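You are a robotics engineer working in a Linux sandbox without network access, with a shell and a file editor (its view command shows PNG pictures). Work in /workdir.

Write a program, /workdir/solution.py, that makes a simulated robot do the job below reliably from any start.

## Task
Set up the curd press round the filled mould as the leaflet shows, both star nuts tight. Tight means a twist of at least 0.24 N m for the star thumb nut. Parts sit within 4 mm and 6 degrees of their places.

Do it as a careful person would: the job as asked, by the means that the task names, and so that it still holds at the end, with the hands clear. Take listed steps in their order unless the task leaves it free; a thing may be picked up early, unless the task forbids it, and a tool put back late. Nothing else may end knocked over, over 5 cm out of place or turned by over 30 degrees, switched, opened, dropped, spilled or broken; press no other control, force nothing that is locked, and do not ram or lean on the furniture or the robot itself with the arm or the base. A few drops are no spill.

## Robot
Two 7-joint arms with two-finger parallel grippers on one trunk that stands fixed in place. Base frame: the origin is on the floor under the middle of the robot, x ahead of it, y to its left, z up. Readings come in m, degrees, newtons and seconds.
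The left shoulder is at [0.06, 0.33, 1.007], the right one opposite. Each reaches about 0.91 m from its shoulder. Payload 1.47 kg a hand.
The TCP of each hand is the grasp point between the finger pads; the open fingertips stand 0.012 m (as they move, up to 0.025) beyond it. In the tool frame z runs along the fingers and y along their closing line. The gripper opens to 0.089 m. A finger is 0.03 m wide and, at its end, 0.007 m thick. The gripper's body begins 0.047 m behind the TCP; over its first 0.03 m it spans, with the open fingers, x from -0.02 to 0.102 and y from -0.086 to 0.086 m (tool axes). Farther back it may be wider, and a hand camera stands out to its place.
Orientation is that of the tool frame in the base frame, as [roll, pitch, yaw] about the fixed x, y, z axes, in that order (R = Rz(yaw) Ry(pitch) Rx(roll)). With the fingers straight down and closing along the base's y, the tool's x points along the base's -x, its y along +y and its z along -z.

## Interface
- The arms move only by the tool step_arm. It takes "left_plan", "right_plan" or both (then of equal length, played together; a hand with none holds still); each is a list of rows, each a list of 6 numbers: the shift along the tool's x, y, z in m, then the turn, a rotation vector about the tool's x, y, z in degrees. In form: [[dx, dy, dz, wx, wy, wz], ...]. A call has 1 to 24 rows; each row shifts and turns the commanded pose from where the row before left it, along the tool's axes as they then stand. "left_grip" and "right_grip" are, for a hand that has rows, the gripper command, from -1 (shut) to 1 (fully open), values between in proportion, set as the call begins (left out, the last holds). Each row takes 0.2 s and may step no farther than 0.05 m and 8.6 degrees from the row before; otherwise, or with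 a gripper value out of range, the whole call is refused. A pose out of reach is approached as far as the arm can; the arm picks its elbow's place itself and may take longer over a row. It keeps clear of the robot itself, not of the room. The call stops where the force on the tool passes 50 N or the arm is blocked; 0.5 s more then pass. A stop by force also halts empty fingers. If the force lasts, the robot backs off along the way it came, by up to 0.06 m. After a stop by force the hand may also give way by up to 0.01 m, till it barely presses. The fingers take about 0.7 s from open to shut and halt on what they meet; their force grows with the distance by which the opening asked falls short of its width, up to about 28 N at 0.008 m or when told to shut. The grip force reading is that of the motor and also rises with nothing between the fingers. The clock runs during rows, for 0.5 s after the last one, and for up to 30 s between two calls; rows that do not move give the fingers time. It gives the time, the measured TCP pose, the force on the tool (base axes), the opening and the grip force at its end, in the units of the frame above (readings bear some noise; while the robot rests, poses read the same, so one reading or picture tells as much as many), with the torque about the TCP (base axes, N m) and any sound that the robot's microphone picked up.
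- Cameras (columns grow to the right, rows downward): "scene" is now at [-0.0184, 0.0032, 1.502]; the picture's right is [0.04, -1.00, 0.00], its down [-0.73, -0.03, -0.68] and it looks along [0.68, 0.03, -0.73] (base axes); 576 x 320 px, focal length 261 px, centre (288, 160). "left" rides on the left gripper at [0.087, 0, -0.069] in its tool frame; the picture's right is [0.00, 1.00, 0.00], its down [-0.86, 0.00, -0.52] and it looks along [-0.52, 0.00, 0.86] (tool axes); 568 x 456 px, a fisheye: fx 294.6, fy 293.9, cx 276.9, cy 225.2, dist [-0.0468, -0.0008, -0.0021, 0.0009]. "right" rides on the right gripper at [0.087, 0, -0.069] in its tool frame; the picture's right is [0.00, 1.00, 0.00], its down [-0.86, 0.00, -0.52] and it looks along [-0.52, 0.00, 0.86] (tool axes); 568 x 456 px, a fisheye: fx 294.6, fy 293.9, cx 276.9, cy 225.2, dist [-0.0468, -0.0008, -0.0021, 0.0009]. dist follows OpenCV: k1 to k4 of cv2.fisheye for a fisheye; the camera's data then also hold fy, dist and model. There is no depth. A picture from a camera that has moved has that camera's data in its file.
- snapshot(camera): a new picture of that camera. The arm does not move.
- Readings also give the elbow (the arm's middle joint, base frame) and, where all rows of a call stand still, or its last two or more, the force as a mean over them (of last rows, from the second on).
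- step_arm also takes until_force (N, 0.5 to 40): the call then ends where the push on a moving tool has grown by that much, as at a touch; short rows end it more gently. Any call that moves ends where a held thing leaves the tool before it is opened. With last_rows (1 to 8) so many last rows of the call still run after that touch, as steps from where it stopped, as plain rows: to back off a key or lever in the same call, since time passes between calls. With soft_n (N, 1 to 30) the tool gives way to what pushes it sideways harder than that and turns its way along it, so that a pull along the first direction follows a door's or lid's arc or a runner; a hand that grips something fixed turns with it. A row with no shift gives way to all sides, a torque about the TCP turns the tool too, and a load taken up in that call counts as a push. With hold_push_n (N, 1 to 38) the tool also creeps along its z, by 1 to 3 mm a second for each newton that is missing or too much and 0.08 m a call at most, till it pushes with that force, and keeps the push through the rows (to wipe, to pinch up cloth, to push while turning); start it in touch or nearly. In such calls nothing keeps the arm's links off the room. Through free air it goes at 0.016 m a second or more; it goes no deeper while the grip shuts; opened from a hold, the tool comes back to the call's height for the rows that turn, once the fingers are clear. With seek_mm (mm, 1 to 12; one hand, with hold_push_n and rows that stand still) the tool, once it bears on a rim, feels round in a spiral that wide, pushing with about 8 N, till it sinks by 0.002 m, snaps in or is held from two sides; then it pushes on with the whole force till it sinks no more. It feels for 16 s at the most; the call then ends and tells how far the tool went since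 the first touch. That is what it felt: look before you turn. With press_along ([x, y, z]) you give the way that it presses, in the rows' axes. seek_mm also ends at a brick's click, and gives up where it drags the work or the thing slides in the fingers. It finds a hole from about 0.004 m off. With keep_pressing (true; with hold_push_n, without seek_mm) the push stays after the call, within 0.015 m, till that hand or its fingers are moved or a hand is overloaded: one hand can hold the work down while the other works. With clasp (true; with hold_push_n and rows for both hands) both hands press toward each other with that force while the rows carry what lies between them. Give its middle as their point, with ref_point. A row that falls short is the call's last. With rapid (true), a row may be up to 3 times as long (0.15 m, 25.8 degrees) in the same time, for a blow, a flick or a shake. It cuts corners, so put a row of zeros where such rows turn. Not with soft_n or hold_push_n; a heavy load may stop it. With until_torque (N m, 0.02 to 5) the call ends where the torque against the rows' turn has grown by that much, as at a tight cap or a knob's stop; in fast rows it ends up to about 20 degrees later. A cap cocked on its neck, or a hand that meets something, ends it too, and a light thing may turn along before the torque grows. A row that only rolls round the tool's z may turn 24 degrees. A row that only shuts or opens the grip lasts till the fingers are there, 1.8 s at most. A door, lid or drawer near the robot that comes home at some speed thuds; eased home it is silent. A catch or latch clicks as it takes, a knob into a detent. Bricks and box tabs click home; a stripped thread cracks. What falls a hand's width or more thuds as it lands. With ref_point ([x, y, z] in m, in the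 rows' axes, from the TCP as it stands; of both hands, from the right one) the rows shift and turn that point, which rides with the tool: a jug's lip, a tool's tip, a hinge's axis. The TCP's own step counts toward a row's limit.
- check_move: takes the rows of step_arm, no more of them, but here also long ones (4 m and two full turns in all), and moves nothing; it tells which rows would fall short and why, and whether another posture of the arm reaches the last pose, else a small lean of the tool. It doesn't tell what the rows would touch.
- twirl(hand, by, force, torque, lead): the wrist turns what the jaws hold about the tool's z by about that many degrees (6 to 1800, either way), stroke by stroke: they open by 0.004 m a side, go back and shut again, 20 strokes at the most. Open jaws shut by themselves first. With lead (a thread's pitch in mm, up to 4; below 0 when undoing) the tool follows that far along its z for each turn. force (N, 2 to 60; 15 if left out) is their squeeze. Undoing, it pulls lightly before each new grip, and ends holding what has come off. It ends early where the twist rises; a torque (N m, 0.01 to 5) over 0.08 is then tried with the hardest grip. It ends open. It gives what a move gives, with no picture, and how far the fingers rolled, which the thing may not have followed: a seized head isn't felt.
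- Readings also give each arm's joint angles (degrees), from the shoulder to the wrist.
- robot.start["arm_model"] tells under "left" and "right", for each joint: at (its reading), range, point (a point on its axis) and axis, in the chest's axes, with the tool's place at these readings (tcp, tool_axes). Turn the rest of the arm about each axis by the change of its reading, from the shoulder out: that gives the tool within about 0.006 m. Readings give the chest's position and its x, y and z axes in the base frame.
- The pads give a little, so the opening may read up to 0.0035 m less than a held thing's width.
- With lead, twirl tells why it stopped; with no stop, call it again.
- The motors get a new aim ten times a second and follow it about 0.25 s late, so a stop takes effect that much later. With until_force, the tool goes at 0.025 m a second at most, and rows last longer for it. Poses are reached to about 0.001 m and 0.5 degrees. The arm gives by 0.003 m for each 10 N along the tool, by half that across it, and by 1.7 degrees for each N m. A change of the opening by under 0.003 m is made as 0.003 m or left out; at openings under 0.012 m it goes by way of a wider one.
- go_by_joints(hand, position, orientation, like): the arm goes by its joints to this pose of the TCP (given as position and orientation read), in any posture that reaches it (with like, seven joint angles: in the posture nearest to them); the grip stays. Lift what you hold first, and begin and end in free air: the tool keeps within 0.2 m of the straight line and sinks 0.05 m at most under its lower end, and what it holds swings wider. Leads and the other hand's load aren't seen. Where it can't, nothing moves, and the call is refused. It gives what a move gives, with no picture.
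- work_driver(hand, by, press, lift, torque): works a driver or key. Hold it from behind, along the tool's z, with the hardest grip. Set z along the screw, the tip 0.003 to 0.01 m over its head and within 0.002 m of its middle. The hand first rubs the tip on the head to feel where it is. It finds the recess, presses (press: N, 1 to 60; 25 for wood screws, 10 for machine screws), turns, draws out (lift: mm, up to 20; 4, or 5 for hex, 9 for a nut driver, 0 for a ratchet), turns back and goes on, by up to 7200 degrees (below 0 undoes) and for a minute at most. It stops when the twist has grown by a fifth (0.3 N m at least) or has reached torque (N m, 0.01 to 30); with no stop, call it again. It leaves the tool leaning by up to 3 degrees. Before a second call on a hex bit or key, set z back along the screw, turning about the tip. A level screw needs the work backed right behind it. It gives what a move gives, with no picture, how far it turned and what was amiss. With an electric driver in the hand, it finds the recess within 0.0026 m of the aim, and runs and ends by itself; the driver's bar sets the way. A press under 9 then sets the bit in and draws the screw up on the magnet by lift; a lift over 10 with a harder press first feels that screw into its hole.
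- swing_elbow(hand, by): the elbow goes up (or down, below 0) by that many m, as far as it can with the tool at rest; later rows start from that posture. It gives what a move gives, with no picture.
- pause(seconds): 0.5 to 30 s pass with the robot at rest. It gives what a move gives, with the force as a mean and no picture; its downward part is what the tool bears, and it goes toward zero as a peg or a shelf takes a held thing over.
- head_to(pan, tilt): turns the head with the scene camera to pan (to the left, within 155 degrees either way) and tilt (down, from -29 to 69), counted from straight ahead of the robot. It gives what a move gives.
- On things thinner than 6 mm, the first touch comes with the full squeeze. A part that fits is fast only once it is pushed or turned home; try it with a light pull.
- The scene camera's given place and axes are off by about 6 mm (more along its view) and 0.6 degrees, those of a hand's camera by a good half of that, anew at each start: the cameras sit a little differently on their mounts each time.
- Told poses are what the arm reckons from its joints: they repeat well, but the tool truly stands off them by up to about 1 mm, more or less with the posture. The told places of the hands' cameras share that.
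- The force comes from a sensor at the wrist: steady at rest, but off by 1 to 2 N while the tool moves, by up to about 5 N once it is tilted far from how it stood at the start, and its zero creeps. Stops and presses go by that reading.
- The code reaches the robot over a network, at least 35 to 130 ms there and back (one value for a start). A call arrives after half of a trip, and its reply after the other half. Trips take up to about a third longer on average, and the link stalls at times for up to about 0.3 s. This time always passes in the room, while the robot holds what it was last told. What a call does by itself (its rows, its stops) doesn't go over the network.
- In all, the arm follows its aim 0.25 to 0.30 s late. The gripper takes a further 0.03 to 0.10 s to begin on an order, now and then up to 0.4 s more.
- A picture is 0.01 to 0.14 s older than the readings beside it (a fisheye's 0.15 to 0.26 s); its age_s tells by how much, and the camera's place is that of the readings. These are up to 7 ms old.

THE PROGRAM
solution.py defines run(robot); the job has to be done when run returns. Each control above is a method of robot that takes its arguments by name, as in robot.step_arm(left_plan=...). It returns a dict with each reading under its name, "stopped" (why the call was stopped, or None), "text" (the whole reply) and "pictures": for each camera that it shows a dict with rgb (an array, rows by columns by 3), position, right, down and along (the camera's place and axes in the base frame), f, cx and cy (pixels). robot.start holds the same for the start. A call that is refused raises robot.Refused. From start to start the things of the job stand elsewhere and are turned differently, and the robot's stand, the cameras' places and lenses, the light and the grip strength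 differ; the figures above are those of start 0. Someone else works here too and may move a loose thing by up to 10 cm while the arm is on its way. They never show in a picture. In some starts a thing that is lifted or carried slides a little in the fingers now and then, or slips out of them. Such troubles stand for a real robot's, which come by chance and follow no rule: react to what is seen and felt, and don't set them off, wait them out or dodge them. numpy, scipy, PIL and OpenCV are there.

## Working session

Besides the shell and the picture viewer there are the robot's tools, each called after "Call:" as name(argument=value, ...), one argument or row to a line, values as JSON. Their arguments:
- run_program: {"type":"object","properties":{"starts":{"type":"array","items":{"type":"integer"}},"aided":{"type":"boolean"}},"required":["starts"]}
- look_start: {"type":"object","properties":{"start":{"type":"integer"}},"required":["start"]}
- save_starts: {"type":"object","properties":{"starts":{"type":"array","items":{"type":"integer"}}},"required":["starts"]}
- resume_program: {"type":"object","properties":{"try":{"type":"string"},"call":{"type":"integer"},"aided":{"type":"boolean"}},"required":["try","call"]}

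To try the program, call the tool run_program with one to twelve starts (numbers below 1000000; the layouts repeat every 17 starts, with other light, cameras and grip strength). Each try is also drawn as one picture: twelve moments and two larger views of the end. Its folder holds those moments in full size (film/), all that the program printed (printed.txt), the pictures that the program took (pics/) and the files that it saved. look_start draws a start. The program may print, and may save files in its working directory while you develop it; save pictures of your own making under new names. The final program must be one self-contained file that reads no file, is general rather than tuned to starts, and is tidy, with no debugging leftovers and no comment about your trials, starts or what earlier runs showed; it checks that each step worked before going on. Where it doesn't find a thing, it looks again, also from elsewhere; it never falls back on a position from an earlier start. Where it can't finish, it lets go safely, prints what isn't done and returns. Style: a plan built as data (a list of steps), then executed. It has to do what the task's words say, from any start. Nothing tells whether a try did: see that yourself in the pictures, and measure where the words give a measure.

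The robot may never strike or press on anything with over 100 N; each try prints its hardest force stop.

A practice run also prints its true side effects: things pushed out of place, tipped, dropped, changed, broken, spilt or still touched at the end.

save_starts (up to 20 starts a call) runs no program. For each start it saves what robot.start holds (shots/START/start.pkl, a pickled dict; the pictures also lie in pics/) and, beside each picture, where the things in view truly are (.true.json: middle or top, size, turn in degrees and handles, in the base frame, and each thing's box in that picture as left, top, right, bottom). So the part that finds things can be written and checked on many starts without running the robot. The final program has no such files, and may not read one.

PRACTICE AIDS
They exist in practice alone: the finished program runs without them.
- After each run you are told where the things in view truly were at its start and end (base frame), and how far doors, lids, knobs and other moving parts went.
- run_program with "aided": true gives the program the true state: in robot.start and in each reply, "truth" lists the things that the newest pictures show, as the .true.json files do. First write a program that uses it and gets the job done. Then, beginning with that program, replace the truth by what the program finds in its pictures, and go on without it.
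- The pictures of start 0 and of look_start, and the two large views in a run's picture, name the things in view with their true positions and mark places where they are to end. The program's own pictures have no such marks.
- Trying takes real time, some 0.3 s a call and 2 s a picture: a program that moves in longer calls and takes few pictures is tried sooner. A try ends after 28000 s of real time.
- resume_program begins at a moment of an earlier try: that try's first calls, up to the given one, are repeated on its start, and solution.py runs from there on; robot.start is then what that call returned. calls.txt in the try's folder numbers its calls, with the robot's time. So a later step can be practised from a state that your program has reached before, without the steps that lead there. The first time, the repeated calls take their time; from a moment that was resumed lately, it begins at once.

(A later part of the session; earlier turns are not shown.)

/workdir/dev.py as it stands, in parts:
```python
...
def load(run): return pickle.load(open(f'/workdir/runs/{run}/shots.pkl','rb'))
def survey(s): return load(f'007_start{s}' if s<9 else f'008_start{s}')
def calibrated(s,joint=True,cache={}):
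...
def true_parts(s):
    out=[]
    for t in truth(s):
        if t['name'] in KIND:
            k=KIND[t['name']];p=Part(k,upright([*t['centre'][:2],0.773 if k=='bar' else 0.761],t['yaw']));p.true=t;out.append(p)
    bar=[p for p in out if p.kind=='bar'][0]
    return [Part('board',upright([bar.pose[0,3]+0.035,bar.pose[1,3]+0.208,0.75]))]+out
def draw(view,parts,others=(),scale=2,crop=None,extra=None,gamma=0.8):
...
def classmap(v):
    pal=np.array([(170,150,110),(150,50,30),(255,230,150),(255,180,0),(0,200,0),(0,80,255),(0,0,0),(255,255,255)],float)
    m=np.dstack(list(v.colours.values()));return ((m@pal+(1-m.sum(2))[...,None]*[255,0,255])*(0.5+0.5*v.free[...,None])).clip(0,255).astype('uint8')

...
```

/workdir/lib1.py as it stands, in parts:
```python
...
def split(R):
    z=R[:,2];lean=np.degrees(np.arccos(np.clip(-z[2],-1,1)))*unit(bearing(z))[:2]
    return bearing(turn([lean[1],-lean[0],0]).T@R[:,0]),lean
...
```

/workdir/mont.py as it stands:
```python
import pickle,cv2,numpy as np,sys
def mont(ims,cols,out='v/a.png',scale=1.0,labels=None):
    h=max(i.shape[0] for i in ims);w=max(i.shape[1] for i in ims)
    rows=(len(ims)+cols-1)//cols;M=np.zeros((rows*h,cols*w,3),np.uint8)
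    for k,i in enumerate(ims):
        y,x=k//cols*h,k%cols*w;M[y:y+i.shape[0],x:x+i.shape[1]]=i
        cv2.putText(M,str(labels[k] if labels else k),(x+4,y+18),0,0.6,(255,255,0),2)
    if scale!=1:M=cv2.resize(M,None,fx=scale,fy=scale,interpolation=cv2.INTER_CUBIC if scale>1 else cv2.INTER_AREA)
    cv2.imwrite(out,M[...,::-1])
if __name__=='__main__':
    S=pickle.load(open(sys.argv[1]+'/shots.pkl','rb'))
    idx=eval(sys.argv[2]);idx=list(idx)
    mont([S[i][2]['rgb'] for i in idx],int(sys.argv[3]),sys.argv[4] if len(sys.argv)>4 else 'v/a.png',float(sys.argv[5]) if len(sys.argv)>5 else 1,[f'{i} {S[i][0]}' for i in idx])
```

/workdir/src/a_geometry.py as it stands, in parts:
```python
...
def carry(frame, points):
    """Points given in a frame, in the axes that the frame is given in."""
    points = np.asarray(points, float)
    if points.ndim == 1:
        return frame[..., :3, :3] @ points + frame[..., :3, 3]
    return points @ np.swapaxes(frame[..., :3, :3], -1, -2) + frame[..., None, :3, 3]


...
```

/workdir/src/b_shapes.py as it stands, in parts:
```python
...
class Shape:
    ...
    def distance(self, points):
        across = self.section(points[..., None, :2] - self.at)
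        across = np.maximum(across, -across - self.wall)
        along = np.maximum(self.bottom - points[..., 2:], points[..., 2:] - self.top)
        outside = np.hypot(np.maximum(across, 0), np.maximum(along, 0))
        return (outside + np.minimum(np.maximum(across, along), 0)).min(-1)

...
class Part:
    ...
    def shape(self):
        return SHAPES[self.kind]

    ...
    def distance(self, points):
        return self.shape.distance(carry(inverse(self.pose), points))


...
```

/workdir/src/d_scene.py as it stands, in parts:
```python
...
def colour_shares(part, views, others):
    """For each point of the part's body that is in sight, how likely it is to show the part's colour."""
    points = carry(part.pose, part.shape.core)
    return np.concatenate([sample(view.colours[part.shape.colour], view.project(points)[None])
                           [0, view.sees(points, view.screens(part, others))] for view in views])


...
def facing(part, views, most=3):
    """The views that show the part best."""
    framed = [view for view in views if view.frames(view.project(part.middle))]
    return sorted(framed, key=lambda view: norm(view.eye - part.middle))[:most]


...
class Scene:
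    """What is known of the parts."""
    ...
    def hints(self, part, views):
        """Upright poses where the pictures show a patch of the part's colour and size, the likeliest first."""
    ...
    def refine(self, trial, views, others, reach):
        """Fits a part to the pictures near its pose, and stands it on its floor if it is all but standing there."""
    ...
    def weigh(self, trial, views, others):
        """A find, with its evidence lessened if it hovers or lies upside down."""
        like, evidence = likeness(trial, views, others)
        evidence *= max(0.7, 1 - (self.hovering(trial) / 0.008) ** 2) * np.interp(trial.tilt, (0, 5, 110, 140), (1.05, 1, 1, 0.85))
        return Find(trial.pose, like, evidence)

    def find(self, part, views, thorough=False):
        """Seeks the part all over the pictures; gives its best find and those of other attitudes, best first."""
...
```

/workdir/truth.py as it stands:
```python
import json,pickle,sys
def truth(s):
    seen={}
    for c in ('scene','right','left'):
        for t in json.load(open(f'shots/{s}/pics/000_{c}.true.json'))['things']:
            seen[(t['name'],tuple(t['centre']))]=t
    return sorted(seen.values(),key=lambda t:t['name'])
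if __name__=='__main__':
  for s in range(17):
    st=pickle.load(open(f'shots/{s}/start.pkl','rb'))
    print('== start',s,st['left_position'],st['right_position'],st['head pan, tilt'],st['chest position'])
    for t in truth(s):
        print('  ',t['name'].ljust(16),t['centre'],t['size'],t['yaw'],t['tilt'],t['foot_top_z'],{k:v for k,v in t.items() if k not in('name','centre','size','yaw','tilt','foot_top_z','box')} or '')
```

```bash
cd /workdir && cat src/d_scene.py && cat dev.py && cat q.py
```

```text
# ---------------------------------------------------------------- finding the parts

CELL = 0.0025
TABLE_XS, TABLE_YS = np.arange(0.48, 0.96, CELL), np.arange(-0.7, 0.7, CELL)
FLOORS = {"board": TABLE_TOP, "base": BOARD_TOP}
LEAST_LIKENESS = 0.3


def colour_shares(part, views, others):
    """For each point of the part's body that is in sight, how likely it is to show the part's colour."""
    points = carry(part.pose, part.shape.core)
    return np.concatenate([sample(view.colours[part.shape.colour], view.project(points)[None])
                           [0, view.sees(points, view.screens(part, others))] for view in views])


def likeness(part, views, others):
    """How much the pictures look like the part in its pose (0 to 1), and the weight of that evidence."""
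    shares = colour_shares(part, views, others)
    colour, (agreement, length) = np.sqrt(shares.sum() / (len(shares) + 3)), match(part, views, others)
    return colour * agreement, colour * (agreement - 0.2) * length


def facing(part, views, most=3):
    """The views that show the part best."""
    framed = [view for view in views if view.frames(view.project(part.middle))]
    return sorted(framed, key=lambda view: norm(view.eye - part.middle))[:most]


@dataclass
class Find:
    pose: np.ndarray
    likeness: float
    evidence: float


class Scene:
    """What is known of the parts."""

    def __init__(self):
        self.parts = []

    def named(self, kind):
        return [part for part in self.parts if part.kind == kind]

    def besides(self, *parts):
        return [other for other in self.parts if other not in parts]

    @property
    def press(self):
        """The base and the parts that are seated on it."""
        return self.named("base") + [part for part in self.parts if part.seated]

    @property
    def loose(self):
        return self.besides(*self.named("board"), *self.press)

    def level(self, points, kind=None):
        """The height of the surface, of table, board or press, that a part of that kind would lie on at each point."""
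        level = np.full(points.shape[:-1], FLOORS.get(kind, TABLE_TOP))
        for floor in self.named("board") + self.press if kind not in FLOORS else []:
            local, shape = carry(inverse(floor.pose), points), floor.shape
            for prism in np.flatnonzero((shape.half.max(1) > 0.02) & (shape.wall > 0.02)):
                over = shape.section(local[..., :2] - shape.at[prism], prism) < 0
                level = np.where(over, np.maximum(level, floor.pose[2, 3] + shape.top[prism]), level)
        return level

    def hovering(self, part):
        """How far the part is above the height at which it would rest."""
        points = carry(part.pose, part.shape.rims)
        return (points[:, 2] - self.level(points, part.kind)).min()

    def bare_board(self):
        """Points where the board's own colour is to be seen; till it is found, the middle of the table's front."""
        points = lattice(TABLE_XS[::3], TABLE_YS[::3], BOARD_TOP).reshape(-1, 3)
        if self.parts:
            return points[np.abs(self.level(points) - BOARD_TOP) < 0.003]
        return points[(np.abs(points[:, :2] - [0.725, -0.045]) < [0.135, 0.315]).all(1)]

    def hints(self, part, views):
        """Upright poses where the pictures show a patch of the part's colour and size, the likeliest first."""
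        shape = part.shape
        ground = lattice(TABLE_XS, TABLE_YS, 0.0)
        ground[..., 2] = self.level(ground, part.kind)
        points = ground + UP * shape.top[shape.half.prod(1).argmax()]
        shares = weights = 0
        for view in views:
            pixels = view.project(points)
            weight = sample(view.free, pixels) * (0.25 / norm(points - view.eye, axis=2)) ** 4
            shares, weights = shares + weight * sample(view.colours[shape.colour], pixels), weights + weight
        patch = (shares / (weights + 0.02)).astype(np.float32)
        line = np.arange(-int(shape.radius / CELL) - 4, int(shape.radius / CELL) + 5) * CELL
        yaws = np.arange(0, 180, 4) if shape.period == 180 and part.kind != "board" else [0]
        responses = []
        for yaw in yaws:
            local = carry(upright((0, 0, 0), -yaw), lattice(line, line, 0))
            outside = shape.section(local[..., None, :2] - shape.at).min(-1)
            inside, rim = outside < 0, (outside > 0.003) & (outside < 0.01)
            stencil = inside / inside.sum() - 0.6 * rim / rim.sum()
            responses.append(cv2.filter2D(patch, -1, stencil, borderType=cv2.BORDER_CONSTANT))
        best, turns = np.max(responses, 0), np.argmax(responses, 0)
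        while best.max() > 0.12:
            spot = np.unravel_index(best.argmax(), best.shape)
            hint = Part(part.kind, upright(ground[spot], yaws[turns[spot]]))
            yield shifted(hint.pose, -UP * self.hovering(hint) * (not shape.tumbles))
            best[norm((ground - ground[spot])[..., :2], axis=2) < 1.3 * shape.radius] = 0

    def attitudes(self, guess, views, others):
        """The likeliest tilted, lying or overturned poses of a part near a guess."""
        trials = []
        for tilt in range(15, 91 if guess.shape.reversible else 181, 15):
            for way in np.linspace(0, 360, 1 + int(20 * np.sin(np.radians(tilt))), endpoint=False):
                trial = Part(guess.kind, turned(guess.pose, tilt * toward(way), guess.middle))
                trial.pose = shifted(trial.pose, -UP * self.hovering(trial))
                trials.append((sweep(trial, views, others, 0.005 + guess.shape.bound / 3, spins(trial)[::2], stride=2), trial))
        return [trial for _, trial in sorted(trials, key=lambda find: -find[0])[:12]]

    def refine(self, trial, views, others, reach):
        """Fits a part to the pictures near its pose, and stands it on its floor if it is all but standing there."""
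        sweep(trial, views, others, reach, spins(trial))
        fit([trial], views, others, FREE if len(views) > 1 and trial.kind not in FLOORS else LEVEL)
        if trial.shape.reversible and trial.tilt > 90:
            trial.pose = trial.pose @ trial.shape.flip
        standing = Part(trial.kind, upright(trial.middle - UP * trial.shape.height / 2, bearing(trial.pose[:3, 0])))
        lean = np.abs(carry(standing.pose, trial.shape.points) - carry(trial.pose, trial.shape.points))[:, 2].max()
        gap = self.hovering(standing)
        if lean < 0.0025 and abs(gap) < 0.004:
            trial.pose = shifted(standing.pose, -UP * gap)
            fit([trial], views, others, LEVEL, (3, 2, 2))

    def weigh(self, trial, views, others):
        """A find, with its evidence lessened if it hovers or lies upside down."""
        like, evidence = likeness(trial, views, others)
        evidence *= max(0.7, 1 - (self.hovering(trial) / 0.008) ** 2) * np.interp(trial.tilt, (0, 5, 110, 140), (1.05, 1, 1, 0.85))
        return Find(trial.pose, like, evidence)

    def find(self, part, views, thorough=False):
        """Seeks the part all over the pictures; gives its best find and those of other attitudes, best first."""
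        others, spots = self.besides(part), []
        former = [part.pose] if part.pose is not None else []
        for start in itertools.chain(former, itertools.islice(self.hints(part, views), 4)):
            trial = Part(part.kind, start)
            shown, core = facing(trial, views), carry(start, part.shape.core)
            if shown and all((other.distance(core) < 0).mean() < 0.25 for other in others):
                colour = colour_shares(trial, shown, others).sum() / len(shown)
                self.refine(trial, shown, others, 0.008 + part.shape.height / 10)
                spots.append((colour, start, shown, [self.weigh(trial, shown, others)]))
        if part.shape.tumbles and (thorough or all(finds[0].likeness < 0.5 for *_, finds in spots)):
            tried = []
            for colour, start, shown, finds in sorted(spots, key=lambda spot: -spot[0] - 100 * spot[3][0].likeness):
                guess = Part(part.kind, upright(Part(part.kind, start).middle - UP * part.shape.height / 2))
                if colour > 20 and len(tried) < 2 and all(norm(guess.middle - middle) > 0.008 for middle in tried):
                    tried.append(guess.middle)
                    for trial in self.attitudes(guess, shown, others):
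                        self.refine(trial, shown, others, 0.004)
                        finds.append(self.weigh(trial, shown, others))
        ranked = [sorted(finds, key=lambda find: -find.evidence) for *_, finds in spots]
        ranked = [finds for finds in ranked if finds[0].likeness > LEAST_LIKENESS]
        best = max(ranked, key=lambda finds: finds[0].likeness, default=[])
        nearby = [find for finds in ranked for find in finds if norm(find.pose[:3, 3] - best[0].pose[:3, 3]) < 2.2 * part.shape.bound]
        return sorted(nearby, key=lambda find: -find.evidence)


import glob,pickle,time,sys
exec(''.join(open(f).read() for f in sorted(glob.glob('/workdir/src/*.py'))))
from mont import mont
from truth import truth
np.set_printoptions(precision=4,suppress=True,linewidth=170)
KIND={'press base':'base','whey tray':'tray','draining stand':'stand','cheese mould':'mould','follower disc':'follower','pressure block':'block','cross bar':'bar','brass collar':'collar','star thumb nut':'nut'}
def tool_of(rd,h): return pose(rd[h+'_position'],Rotation.from_euler('xyz',rd[h+'_orientation'],degrees=True).as_matrix())
def mkview(s,mount=None,sc=None):
    tag,h,pic,rd=s;v=View(pic,tool_of(rd,h),rd[h+'_opening'],pose() if mount is None else mount);v.h=h;v.tag=tag;v.rgb=pic['rgb'];v.balance((sc or Scene()).bare_board(),np.float32([.16,.26,5]));return v
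def load(run): return pickle.load(open(f'/workdir/runs/{run}/shots.pkl','rb'))
def survey(s): return load(f'007_start{s}' if s<9 else f'008_start{s}')
def calibrated(s,joint=True,cache={}):
    import os
    S=survey(s);f=f'/workdir/cal/{s}_{joint}.pkl'
    if os.path.exists(f): M=pickle.load(open(f,'rb'))
    else:
        M={};V=[mkview(x) for x in S];F={}
        for h in('right','left'): vs=[v for v in V if v.h==h];F[h]=spot_fingers(vs);M[h]=(calibrate(F[h],vs,[]),0)
        if joint:
            P=[p for p in true_parts(s) if p.kind=='board' or p.true['tilt']<2]
            for p in P: vs=facing(p,V);sweep(p,vs,P,0.006,spins(p.shape));fit([p],vs,P,LEVEL)
            for h in F: M[h]=(calibrate(F[h],[v for v in V if v.h==h],[p for p in P if p.kind in CAL]),0)
        os.makedirs('/workdir/cal',exist_ok=True);pickle.dump(M,open(f,'wb'))
    return [mkview(x,M[x[1]][0]) for x in S],M
CAL=('board','base','bar','mould','tray','follower')
def true_parts(s):
    out=[]
    for t in truth(s):
        if t['name'] in KIND:
            k=KIND[t['name']];p=Part(k,upright([*t['centre'][:2],0.773 if k=='bar' else 0.761],t['yaw']));p.true=t;out.append(p)
    bar=[p for p in out if p.kind=='bar'][0]
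    return [Part('board',upright([bar.pose[0,3]+0.035,bar.pose[1,3]+0.208,0.75]))]+out
def draw(view,parts,others=(),scale=2,crop=None,extra=None,gamma=0.8):
    im=cv2.resize((255*(view.rgb/255.)**gamma).astype('uint8'),None,fx=scale,fy=scale,interpolation=cv2.INTER_CUBIC)
    P=[view.project(view.outline(p,others)[0]) for p in parts]+([view.project(extra)] if extra is not None else [])
    for px in P:
        for u in px: cv2.circle(im,tuple(int(c) for c in (u+0.5)*scale-0.5+0.5),1,(255,0,255),-1)
    if crop:
        c=view.project(parts[0].middle) if crop[0] is None else np.array(crop[0]);r=crop[1]
        im=cv2.getRectSubPix(im,(int(2*r*scale),int(2*r*scale)),tuple(float(int(x)) for x in c*scale))
    return im

def classmap(v):
    pal=np.array([(170,150,110),(150,50,30),(255,230,150),(255,180,0),(0,200,0),(0,80,255),(0,0,0),(255,255,255)],float)
    m=np.dstack(list(v.colours.values()));return ((m@pal+(1-m.sum(2))[...,None]*[255,0,255])*(0.5+0.5*v.free[...,None])).clip(0,255).astype('uint8')

def resid(view,part,others):
    """mean outward residual (mm) of each ring of the part"""
    out=[]
    for n,pr in enumerate(part.shape.prisms):
        for e in pr.edges:
            if e=='S': continue
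            P,T=pr.outline(pr.wall if e in 'tb' else 0,pr.top if e in 'Tt' else pr.bottom)
            P,T=carry(part.pose,P),T@part.pose[:3,:3].T;ok=view.sees(P,[part,*view.screens(part,others)])
            if ok.sum()<4: continue
            P,T=P[ok],T[ok];px,nr,L,fl=view.trace(P,T);miss,w=view.nearest_edges(px,nr,3)
            o=np.cross(T,part.pose[:3,2]);o/=norm(o,axis=1,keepdims=True);g=np.einsum('ni,nij,nj->n',o,fl,nr)*1e-3
            out.append(f'{n}{e}:{(w*g*miss).sum()/(w*g*g).sum():+.2f}({w.mean():.1f})')
    return ' '.join(out)
from dev import *
os_=[int(a) for a in sys.argv[1:]]
for s in os_:
    V,M=calibrated(s);T=true_parts(s);sc=Scene();t0=time.time();out=[]
    for k in 'board base bar mould tray stand follower block nut nut collar collar'.split():
        p=Part(k,None);F=sc.find(p,V)
        if not F: out.append(f'{k} NONE');continue
        p.pose=F[0].pose;sc.parts.append(p);t=min((t for t in T if t.kind==k),key=lambda t:norm(t.middle-p.middle))
        e=norm((t.middle-p.middle)[:2])*1e3;odd=k!='board' and t.true['tilt']>2
        out.append(f"{k[:3]} {e:.0f} {F[0].likeness:.2f}"+(f" t{p.tilt:.0f}@{bearing(p.pose[:3,2]):.0f}/{t.true['tilt']}" if odd or p.tilt>0.01 else '')+(f' z{(p.pose-t.pose)[2,3]*1e3:.0f}' if not odd and abs((p.pose-t.pose)[2,3])>0.001 else ''))
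    print(s,'|'.join(out),round(time.time()-t0,1),flush=True)
```

View /workdir/start0/pics/000_scene.png

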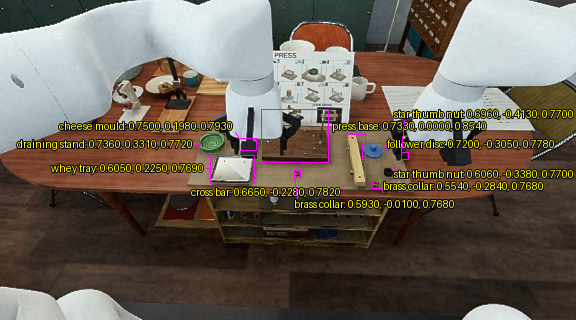

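```bash
cd /workdir && cat lib1.py && cat kin.py && cat truth.py mont.py
```

```text
import numpy as np, pickle
from scipy.spatial.transform import Rotation as Rot
np.set_printoptions(precision=4,suppress=True,linewidth=170)
SH={'left':np.array([0.06,0.33,1.007]),'right':np.array([0.06,-0.33,1.007])}
DOWN=np.diag([-1.,1,-1])
def turn(v): return Rot.from_rotvec(v,degrees=True).as_matrix()
def wrap(a): return (a+180)%360-180
def unit(a): return np.array([np.cos(np.radians(a)),np.sin(np.radians(a)),0])
def bearing(v): return np.degrees(np.arctan2(v[1],v[0]))
def frame(heading,lean=(0,0)): return turn([lean[1],-lean[0],0])@turn([0,0,heading+180])@DOWN
def ori(heading,tilt=0): return frame(heading,tilt*unit(heading))
def split(R):
    z=R[:,2];lean=np.degrees(np.arccos(np.clip(-z[2],-1,1)))*unit(bearing(z))[:2]
    return bearing(turn([lean[1],-lean[0],0]).T@R[:,0]),lean
def depth(w): return 0.0254-0.0567+np.sqrt(0.0567**2-((w-0.0165)/2)**2)
def stretch(h,p,R):
    w=p-0.2466*R[:,2];d=SH[h]-w;d=d-R[:,2]*(d@R[:,2]);return np.linalg.norm(w+0.076*d/np.linalg.norm(d)-SH[h])
UP=np.array([0,0,1.])
class Hand:
    def __init__(s,robot,side,shots):
        s.r=robot;s.h=side;s.last=robot.start;s.aim=s.pose();s.shots=shots
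    def get(s,k): return s.last[s.h+'_'+k]
    def pose(s): return np.array(s.get('position')),Rot.from_euler('xyz',s.get('orientation'),degrees=True).as_matrix()
    def say(s,t): print(t,s.h[0],s.pose()[0],'F',s.get('force'),'T',s.get('wrist_torque'),'w',s.get('opening'),'t',s.last['time'],(s.last['stopped'] or '')[:150])
    def rows(s,way,step,spin):
        p0,R0=s.aim;out=[]
        for p1,R1 in way:
            p1=np.array(p1,float)
            if stretch(s.h,p1,R1)>0.638: print('FAR',p1,stretch(s.h,p1,R1))
            (h0,l0),(h1,l1)=split(R0),split(R1);a0,a1=bearing(p0-SH[s.h]),bearing(p1-SH[s.h])
            h0,h1=a0+wrap(h0-a0),a1+wrap(h1-a1)
            n=max(1,int(np.ceil(max(np.linalg.norm(p1-p0)/step,(abs(h1-h0)+np.linalg.norm(l1-l0))/spin))));R=R0
            for i in range(1,n+1):
                Q=frame(h0+(h1-h0)*i/n,l0+(l1-l0)*i/n)
                out.append([*map(float,R.T@(p1-p0)/n),*map(float,Rot.from_matrix(R.T@Q).as_rotvec(degrees=True))]);R=Q
            p0,R0=p1,R1
        return out
    def call(s,rows,w=None,**kw):
        a={s.h+'_plan':rows}
        if w is not None: a[s.h+'_grip']=float(np.clip(w/0.089*2-1,-1,1))
        s.last=s.r.step_arm(**a,**kw)
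    def go(s,*way,w=None,step=0.04,spin=8,**kw):
        rows=s.rows(way,step,spin)
        while rows:
            s.call(rows[:24],w,**kw);rows=rows[24:]
            if s.last['stopped']: break
        p,R=s.pose();q=np.array(way[-1][0],float)
        s.aim=(q,way[-1][1]) if not s.last['stopped'] and np.linalg.norm(p-q)<0.002 and 'soft_n' not in kw and 'hold_push_n' not in kw else (p,R)
        if s.last['stopped'] and 'until_force' not in kw: s.say('STOP')
    def settle(s,p,R,tol=0.0004):
        s.go((p,R),step=0.01)
        for i in range(5):
            e=np.array(p)-s.pose()[0]
            if np.linalg.norm(e[:2])<tol: break
            s.go((s.aim[0]+0.7*e,R))
        return e
    def grip(s,w): s.call([[0]*6],w)
    def touch(s,d,f=3,step=0.003,**kw):
        s.go((s.aim[0]-UP*d,s.aim[1]),step=step,until_force=f,**kw);s.say('touch');return s.pose()[0]
    def snap(s,tag=''):
        s.last=s.r.pause(seconds=0.5);pic=s.r.snapshot(camera=s.h)['pictures'][s.h]
        s.shots.append((tag,s.h,pic,{k:v for k,v in s.last.items() if k!='pictures'}));pickle.dump(s.shots,open('shots.pkl','wb'));return pic
    def home(s):
        sg=1 if s.h=='right' else -1;p=np.array([0.42,-sg*0.45,1.08]);q,R=s.pose();s.go(([min(q[0],0.4),q[1],1.1],R));a=bearing(p-SH[s.h])
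        s.last=s.r.go_by_joints(hand=s.h,position=list(map(float,p)),orientation=list(map(float,Rot.from_matrix(ori(0)).as_euler('xyz',degrees=True))),like=[float(v) for v in (sg*a,0,0,100,0,80,sg*a)])
        s.aim=s.pose()
    def park(s): s.go(([0.42,SH[s.h][1]/0.33*0.45,1.08],ori(0)))
def T(robot,name): return [t for t in robot.start['truth'] if t['name']==name]
import numpy as np,pickle
from scipy.spatial.transform import Rotation as Rot
from lib0 import *
def fk(m,q,pts=False):
    R=np.eye(3);t=np.zeros(3);P=[];A=[]
    for a0,p,ax,a in zip(m['at'],m['point'],m['axis'],q):
        p=np.array(p);ax=np.array(ax);P.append(R@p+t);A.append(R@ax)
        Q=Rot.from_rotvec(ax/np.linalg.norm(ax)*np.radians(a-a0)).as_matrix()
        t=R@(p-Q@p)+t;R=R@Q
    o=(R@np.array(m['tcp'])+t+[0,0,1.007],R@np.array(m['tool_axes']).T)
    return (*o,np.array(P)+[0,0,1.007],np.array(A)) if pts else o
if __name__=='__main__':
    np.set_printoptions(precision=4,suppress=True)
    for s in range(17):
        st=pickle.load(open(f'shots/{s}/start.pkl','rb'))
        print(s,st['left_joint angles'],st['right_joint angles'],[ (st['pictures'][c]['f'],st['pictures'][c]['cx'],st['pictures'][c]['cy']) for c in('scene','left','right')],st['pictures']['left']['dist'])
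    for h in('left','right'):
        m=st['arm_model'][h]
        p,R,P,A=fk(m,np.zeros(7),True);print(h,p,'\n',R,'\n',np.hstack([P,A]))
        print([ (e,round(np.linalg.norm(fk(m,[0,0,0,e,0,0,0],True)[2][4]-P[0]),4)) for e in (0,10,19,25,30,35,40,50)])
        pic=st['pictures'][h];R=Rot.from_euler('xyz',st[h+'_orientation'],degrees=True).as_matrix()
        print(R.T@(pic['position']-st[h+'_position']),R.T@pic['along'],R.T@pic['right'])
import json,pickle,sys
def truth(s):
    seen={}
    for c in ('scene','right','left'):
        for t in json.load(open(f'shots/{s}/pics/000_{c}.true.json'))['things']:
            seen[(t['name'],tuple(t['centre']))]=t
    return sorted(seen.values(),key=lambda t:t['name'])
if __name__=='__main__':
  for s in range(17):
    st=pickle.load(open(f'shots/{s}/start.pkl','rb'))
    print('== start',s,st['left_position'],st['right_position'],st['head pan, tilt'],st['chest position'])
    for t in truth(s):
        print('  ',t['name'].ljust(16),t['centre'],t['size'],t['yaw'],t['tilt'],t['foot_top_z'],{k:v for k,v in t.items() if k not in('name','centre','size','yaw','tilt','foot_top_z','box')} or '')
import pickle,cv2,numpy as np,sys
def mont(ims,cols,out='v/a.png',scale=1.0,labels=None):
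    h=max(i.shape[0] for i in ims);w=max(i.shape[1] for i in ims)
    rows=(len(ims)+cols-1)//cols;M=np.zeros((rows*h,cols*w,3),np.uint8)
    for k,i in enumerate(ims):
        y,x=k//cols*h,k%cols*w;M[y:y+i.shape[0],x:x+i.shape[1]]=i
        cv2.putText(M,str(labels[k] if labels else k),(x+4,y+18),0,0.6,(255,255,0),2)
    if scale!=1:M=cv2.resize(M,None,fx=scale,fy=scale,interpolation=cv2.INTER_CUBIC if scale>1 else cv2.INTER_AREA)
    cv2.imwrite(out,M[...,::-1])
if __name__=='__main__':
    S=pickle.load(open(sys.argv[1]+'/shots.pkl','rb'))
    idx=eval(sys.argv[2]);idx=list(idx)
    mont([S[i][2]['rgb'] for i in idx],int(sys.argv[3]),sys.argv[4] if len(sys.argv)>4 else 'v/a.png',float(sys.argv[5]) if len(sys.argv)>5 else 1,[f'{i} {S[i][0]}' for i in idx])
```

```bash
cd /workdir && cat t.py && ls runs && ls v | wc -l
```

```text
def run(robot):
    S=[];L=Hand(robot,'left',S);H=Hand(robot,'right',S)
    H.last=robot.pause(seconds=0.5);H.aim=H.pose()
    def N():
        t=robot.snapshot(camera='right')['truth'];return [(x['centre'],x['yaw']) for x in t if x['centre'][2]>0.89 and 'nut' in x['name'] and x['centre'][1]>0]
    G=np.array([-0.004,0,depth(0.036)-0.0035]);p,R=H.pose();n=p+R@G
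    H.grip(0.046);T=40
    G=np.array([-0.003,0,depth(0.036)-0.011])
    h0=30;st=360/7*2;a=h0+st/2;b=h0-st/2
    def arc(a,b,dz,**k):
        m=int(np.ceil(abs(a-b)/8.4));rows=[];p,R=H.aim
        for i in range(1,m+1):
            Q=ori(a+(b-a)*i/m,T);q=n+UP*dz*i/m-Q@G
            rows.append([*map(float,R.T@(q-p)),*map(float,Rot.from_matrix(R.T@Q).as_rotvec(degrees=True))]);p,R=q,Q
        H.call(rows,**k);H.aim=(p,R) if not H.last['stopped'] else H.pose()
    R=ori(30,T);H.go((n-R@G,R));arc(30,a,0)
    for i in range(26):
        p,R=H.pose();e0=(p+R@G-n)*1e3
        if np.linalg.norm(e0)>1: H.aim=H.pose();H.go((n-ori(a,T)@G,ori(a,T)))
        H.grip(0);F0=H.get('force');dz=-0.00125*st/360
        arc(a,b,dz,until_torque=0.3);p,R=H.pose();n=n+UP*dz;s=H.last['stopped']
        print(i,e0.round(1),F0,np.round(split(R)[0],1),((p+R@G-n)*1e3).round(1),H.get('force'),H.get('wrist_torque'),H.get('opening'),s,N() if i%4==0 or s else '',H.last['time'])
        H.grip(0.046)
        if s: break
        arc(b,a,0)
    H.snap('end')
002_start1
003_start0
004_start0
005_start15
006_start12
006_start15
006_start7
006_start9
007_start0
007_start1
007_start2
007_start3
007_start4
007_start5
007_start6
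007_start7
007_start8
008_start10
008_start11
008_start12
008_start13
008_start14
008_start15
008_start16
008_start9
009_start12
010_start12
011_start12
012_start12
013_start12
014_start12
015_start12
016_start12
017_start12
3
```

```bash
cd /workdir && python3 - <<'E'
from dev import *
for r in ['009_start12','011_start12','012_start12','014_start12']:
    S=load(r);print(r,[(i,s[0],s[1][0]) for i,s in enumerate(S)])
S=survey(12)
mont([s[2]['rgb'] for s in S],3,'v/a.png',0.8)
E
```

```text
009_start12 [(0, 'tray held', 'l'), (1, 'tray over', 'l'), (2, 'tray put', 'l'), (3, 'stand held', 'l'), (4, 'stand over', 'l'), (5, 'stand put', 'l'), (6, 'mould pre', 'l'), (7, 'mould held', 'l'), (8, 'mould over', 'l'), (9, 'mould put', 'l'), (10, 'follower held', 'r'), (11, 'follower over', 'r'), (12, 'follower in', 'r'), (13, 'follower put', 'r'), (14, 'block held', 'r'), (15, 'block over', 'r'), (16, 'block in', 'r'), (17, 'block put', 'r'), (18, 'bar held', 'r'), (19, 'bar over', 'r'), (20, 'bar in', 'r')]
011_start12 [(0, 'follower held', 'r'), (1, 'follower over', 'r'), (2, 'follower in', 'r'), (3, 'follower put', 'r'), (4, 'block held', 'r'), (5, 'block over', 'r'), (6, 'block in', 'r'), (7, 'block put', 'r'), (8, 'bar held', 'r'), (9, 'bar over', 'r'), (10, 'bar in', 'r'), (11, 'bar put', 'r'), (12, 'collar held', 'r'), (13, 'collar over', 'r'), (14, 'collar in', 'r')]
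012_start12 [(0, 'collar down', 'r'), (1, 'collar put', 'r'), (2, 'nut held', 'r'), (3, 'nut over', 'r'), (4, 'nut in', 'r')]
014_start12 [(0, 'collar pre', 'r'), (1, 'collar held', 'r'), (2, 'collar over', 'r'), (3, 'collar in', 'r'), (4, 'collar put', 'r'), (5, 'nut pre', 'r'), (6, 'nut held', 'r'), (7, 'nut over', 'r'), (8, 'nut in', 'r')]
```

View /workdir/v/a.png

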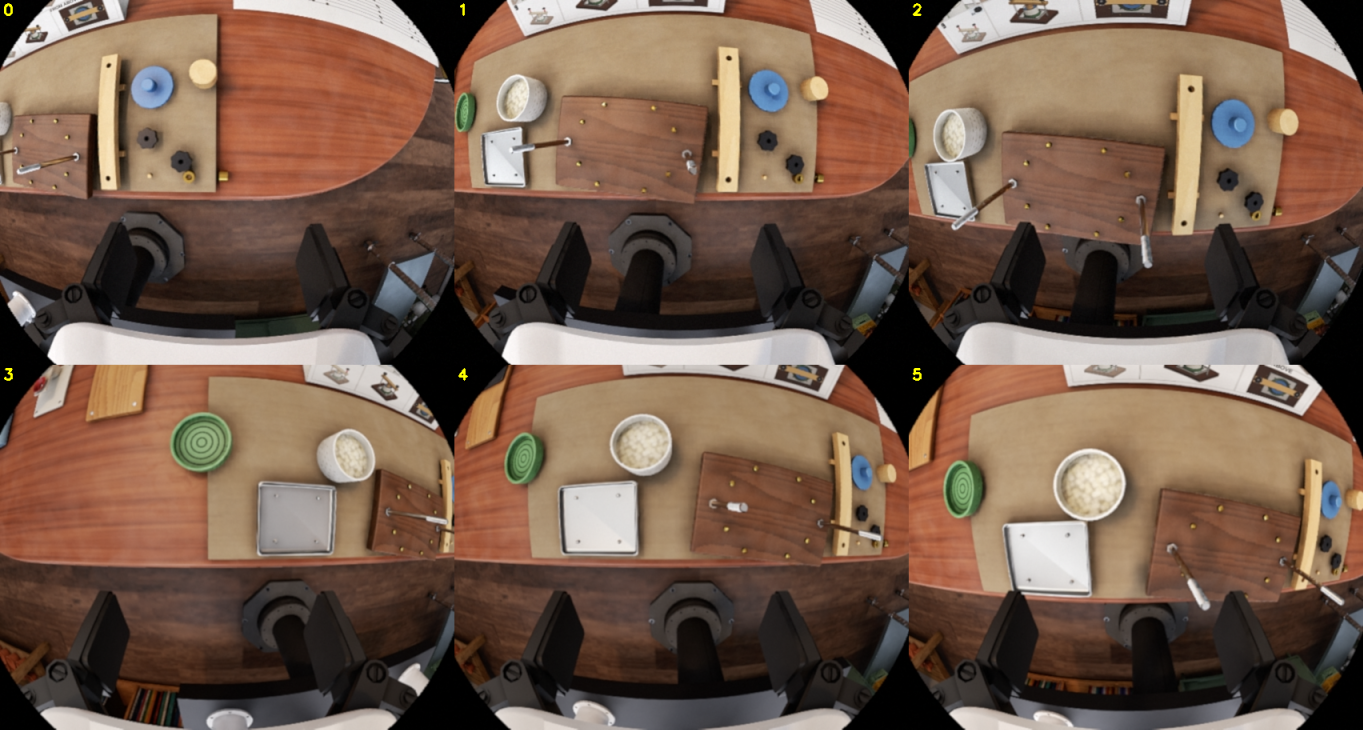

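```bash
cd /workdir && python3 - <<'E'
import re
p='src/d_scene.py';s=open(p).read()
s=s.replace("""if shown and all((other.distance(core) < 0).mean() < 0.25 for other in others):""","""if shown and all((other.distance(core) < 0).mean() < 0.25 for other in others if other.kind != "board"):""")
s=s.replace("if lean < 0.0025 and abs(gap) < 0.004:","if lean < 0.002 + trial.shape.radius / 30 and abs(gap) < 0.004:")
open(p,'w').write(s)
E
export OMP_NUM_THREADS=1; (python3 q.py 0 1 2 3 4 5 6 7 8 > o1.txt & python3 q.py 9 10 11 12 13 14 15 16 > o2.txt; wait); cat o1.txt o2.txt
```

```text
0 boa 1 0.58|bas 2 0.58|bar 1 0.81|mou 2 0.77|tra 2 0.76|sta 2 0.81|fol 1 0.84|blo 1 0.78|nut 0 0.75|nut 1 0.70|col 0 0.64|col 1 0.54 4.7
1 boa 2 0.43|bas 1 0.64|bar 1 0.82|mou 1 0.76|tra 2 0.79|sta 2 0.86|fol 2 0.83|blo 2 0.75|nut 1 0.77|nut 1 0.75|col 1 0.60|col 2 0.59 4.5
2 boa 1 0.52|bas 1 0.59|bar 2 0.86|mou 1 0.83|tra 1 0.77|sta 2 0.67 t3@-157/13|fol 2 0.84|blo 2 0.79|nut 1 0.74|nut 2 0.60 t6@42/16|col 1 0.62|col 1 0.58 4.6
3 boa 3 0.47|bas 1 0.59|bar 2 0.84|mou 1 0.81|tra 4 0.74|sta 3 0.64 t0@0/12|fol 2 0.81|blo 2 0.60 t0@0/22|nut 2 0.70|nut 2 0.66|col 2 0.61|col 3 0.55 4.9
4 boa 2 0.48|bas 1 0.62|bar 2 0.79|mou 1 0.79|tra 2 0.73|sta 1 0.82|fol 2 0.81|blo 2 0.73|nut 2 0.72|nut 2 0.71|col 2 0.66|col 2 0.65 4.5
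5 boa 3 0.53|bas 1 0.50|bar 2 0.85|mou 2 0.81|tra 2 0.81|sta 2 0.70 t2@-112/12|fol 2 0.83|blo 2 0.80|nut 2 0.73|nut 2 0.67|col 3 0.57|col 3 0.55 4.8
6 boa 3 0.51|bas 0 0.63|bar 1 0.88|mou 1 0.80|tra 2 0.76|sta 1 0.83|fol 1 0.83|blo 1 0.77|nut 1 0.71|nut 2 0.65 t12@-94/15|col 2 0.64|col 2 0.59 4.5
7 boa 2 0.52|bas 2 0.62|bar 2 0.85|mou 0 0.82|tra 1 0.79|sta 1 0.71 t2@-58/12|fol 2 0.85|blo 2 0.80|nut 3 0.74|nut 308 0.42 t66@-16/0 z4|col 3 0.54|col 6 0.43 t52@-73/39 10.8
8 boa 3 0.44|bas 1 0.61|bar 2 0.81|mou 1 0.73|tra 2 0.74|sta 1 0.82|fol 2 0.84|blo 2 0.77|nut 3 0.78|nut 2 0.76|col 3 0.63|col 3 0.62 4.6
9 boa 1 0.48|bas 0 0.60|bar 1 0.87|mou 1 0.80|tra 1 0.74|sta 1 0.86|fol 1 0.83|blo 2 0.51 t0@0/90|nut 1 0.70|nut 1 0.70|col 1 0.61|col 1 0.60 5.0
10 boa 2 0.52|bas 1 0.65|bar 1 0.82|mou 2 0.82|tra 2 0.74|sta 2 0.82|fol 2 0.83|blo 2 0.75|nut 2 0.74|nut 2 0.72|col 2 0.64|col 2 0.62 4.5
11 boa 3 0.55|bas 2 0.54|bar 2 0.81|mou 2 0.80|tra 2 0.75|sta 2 0.85|fol 3 0.81|blo 2 0.59 t9@148/90|nut 2 0.75|nut 1 0.62 t6@72/16|col 3 0.60|col 2 0.58 4.7
12 boa 2 0.47|bas 4 0.55|bar 4 0.86|mou 1 0.81|tra 1 0.79|sta 3 0.75 t5@75/11|fol 5 0.83|blo 4 0.79|nut 5 0.72|nut 4 0.70|col 5 0.56|col 5 0.45 t55@-87/90 5.7
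13 boa 1 0.44|bas 1 0.59|bar 1 0.84|mou 2 0.83|tra 5 0.70|sta 3 0.82|fol 2 0.84|blo 2 0.80|nut 1 0.76|nut 1 0.72|col 1 0.65|col 2 0.63 4.7
14 boa 2 0.46|bas 1 0.69|bar 1 0.88|mou 0 0.81|tra 2 0.73|sta 1 0.82|fol 1 0.84|blo 1 0.82|nut 1 0.76|nut 1 0.74|col 0 0.82|col 1 0.65 4.7
15 boa 4 0.51|bas 1 0.61|bar 1 0.86|mou 3 0.83|tra 3 0.77|sta 2 0.71 t2@-62/12|fol 1 0.85|blo 1 0.83|nut 1 0.77|nut 1 0.76|col 1 0.59|col 1 0.59 4.5
16 boa 2 0.51|bas 1 0.67|bar 1 0.77|mou 1 0.72|tra 2 0.77|sta 1 0.88|fol 2 0.85|blo 2 0.70|nut 1 0.78|nut 1 0.70|col 2 0.57|col 2 0.55 4.6
```

```bash
cd /workdir && export OMP_NUM_THREADS=1; python3 - <<'E'
from dev import *
s=7
V,M=calibrated(s);T=true_parts(s);sc=Scene()
for k in 'board base bar mould tray stand follower block nut'.split():
    p=Part(k,None);F=sc.find(p,V);p.pose=F[0].pose;sc.parts.append(p)
print([(t.true['centre'],t.true['tilt']) for t in T if t.kind in('nut','collar')])
p=Part('nut',None)
for h in itertools.islice(sc.hints(p,V),6):
    t=Part('nut',h);sh=facing(t,V);core=carry(h,t.shape.core)
    c=colour_shares(t,sh,sc.parts).sum()/len(sh)
    ov=max((o.distance(core)<0).mean() for o in sc.parts[1:])
    sc.refine(t,sh,sc.parts,0.01);print(h[:3,3],round(c),ov,t.middle,round(t.tilt),sc.weigh(t,sh,sc.parts).likeness)
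F=sc.find(p,V);p.pose=F[0].pose;print(p.middle)
mont([draw(v,sc.parts[1:]+[p],sc.parts,1) for v in V[:3]]+[classmap(v) for v in V[:3]],3,'v/a.png',0.8)
E
```

```text
[([0.553, -0.318, 0.768], 0), ([0.576, -0.426, 0.761], 39), ([0.693, -0.424, 0.765], 44), ([0.632, -0.34, 0.77], 0)]
[ 0.6325 -0.3375  0.761 ] 0 1.0 [ 0.6332 -0.3379  0.77  ] 0 0.0
[ 0.6925 -0.4175  0.75  ] 84 0.0 [ 0.695  -0.4234  0.7549] 6 0.35538448885690094
[ 0.8975 -0.1075  0.75  ] 74 0.0 [ 0.8914 -0.1069  0.7616] 12 0.15872011081529036
[ 0.8975 -0.185   0.75  ] 81 0.0 [ 0.8953 -0.1881  0.7583] 14 0.20000619496064342
[ 0.5125 -0.03    0.75  ] 133 0.0 [ 0.5165 -0.0277  0.759 ] 0 0.11230396312238866
[0.5075 0.315  0.75  ] 76 0.0 [0.5047 0.322  0.7593] 9 0.03485785065423032
[ 0.8923 -0.1748  0.7687]
```

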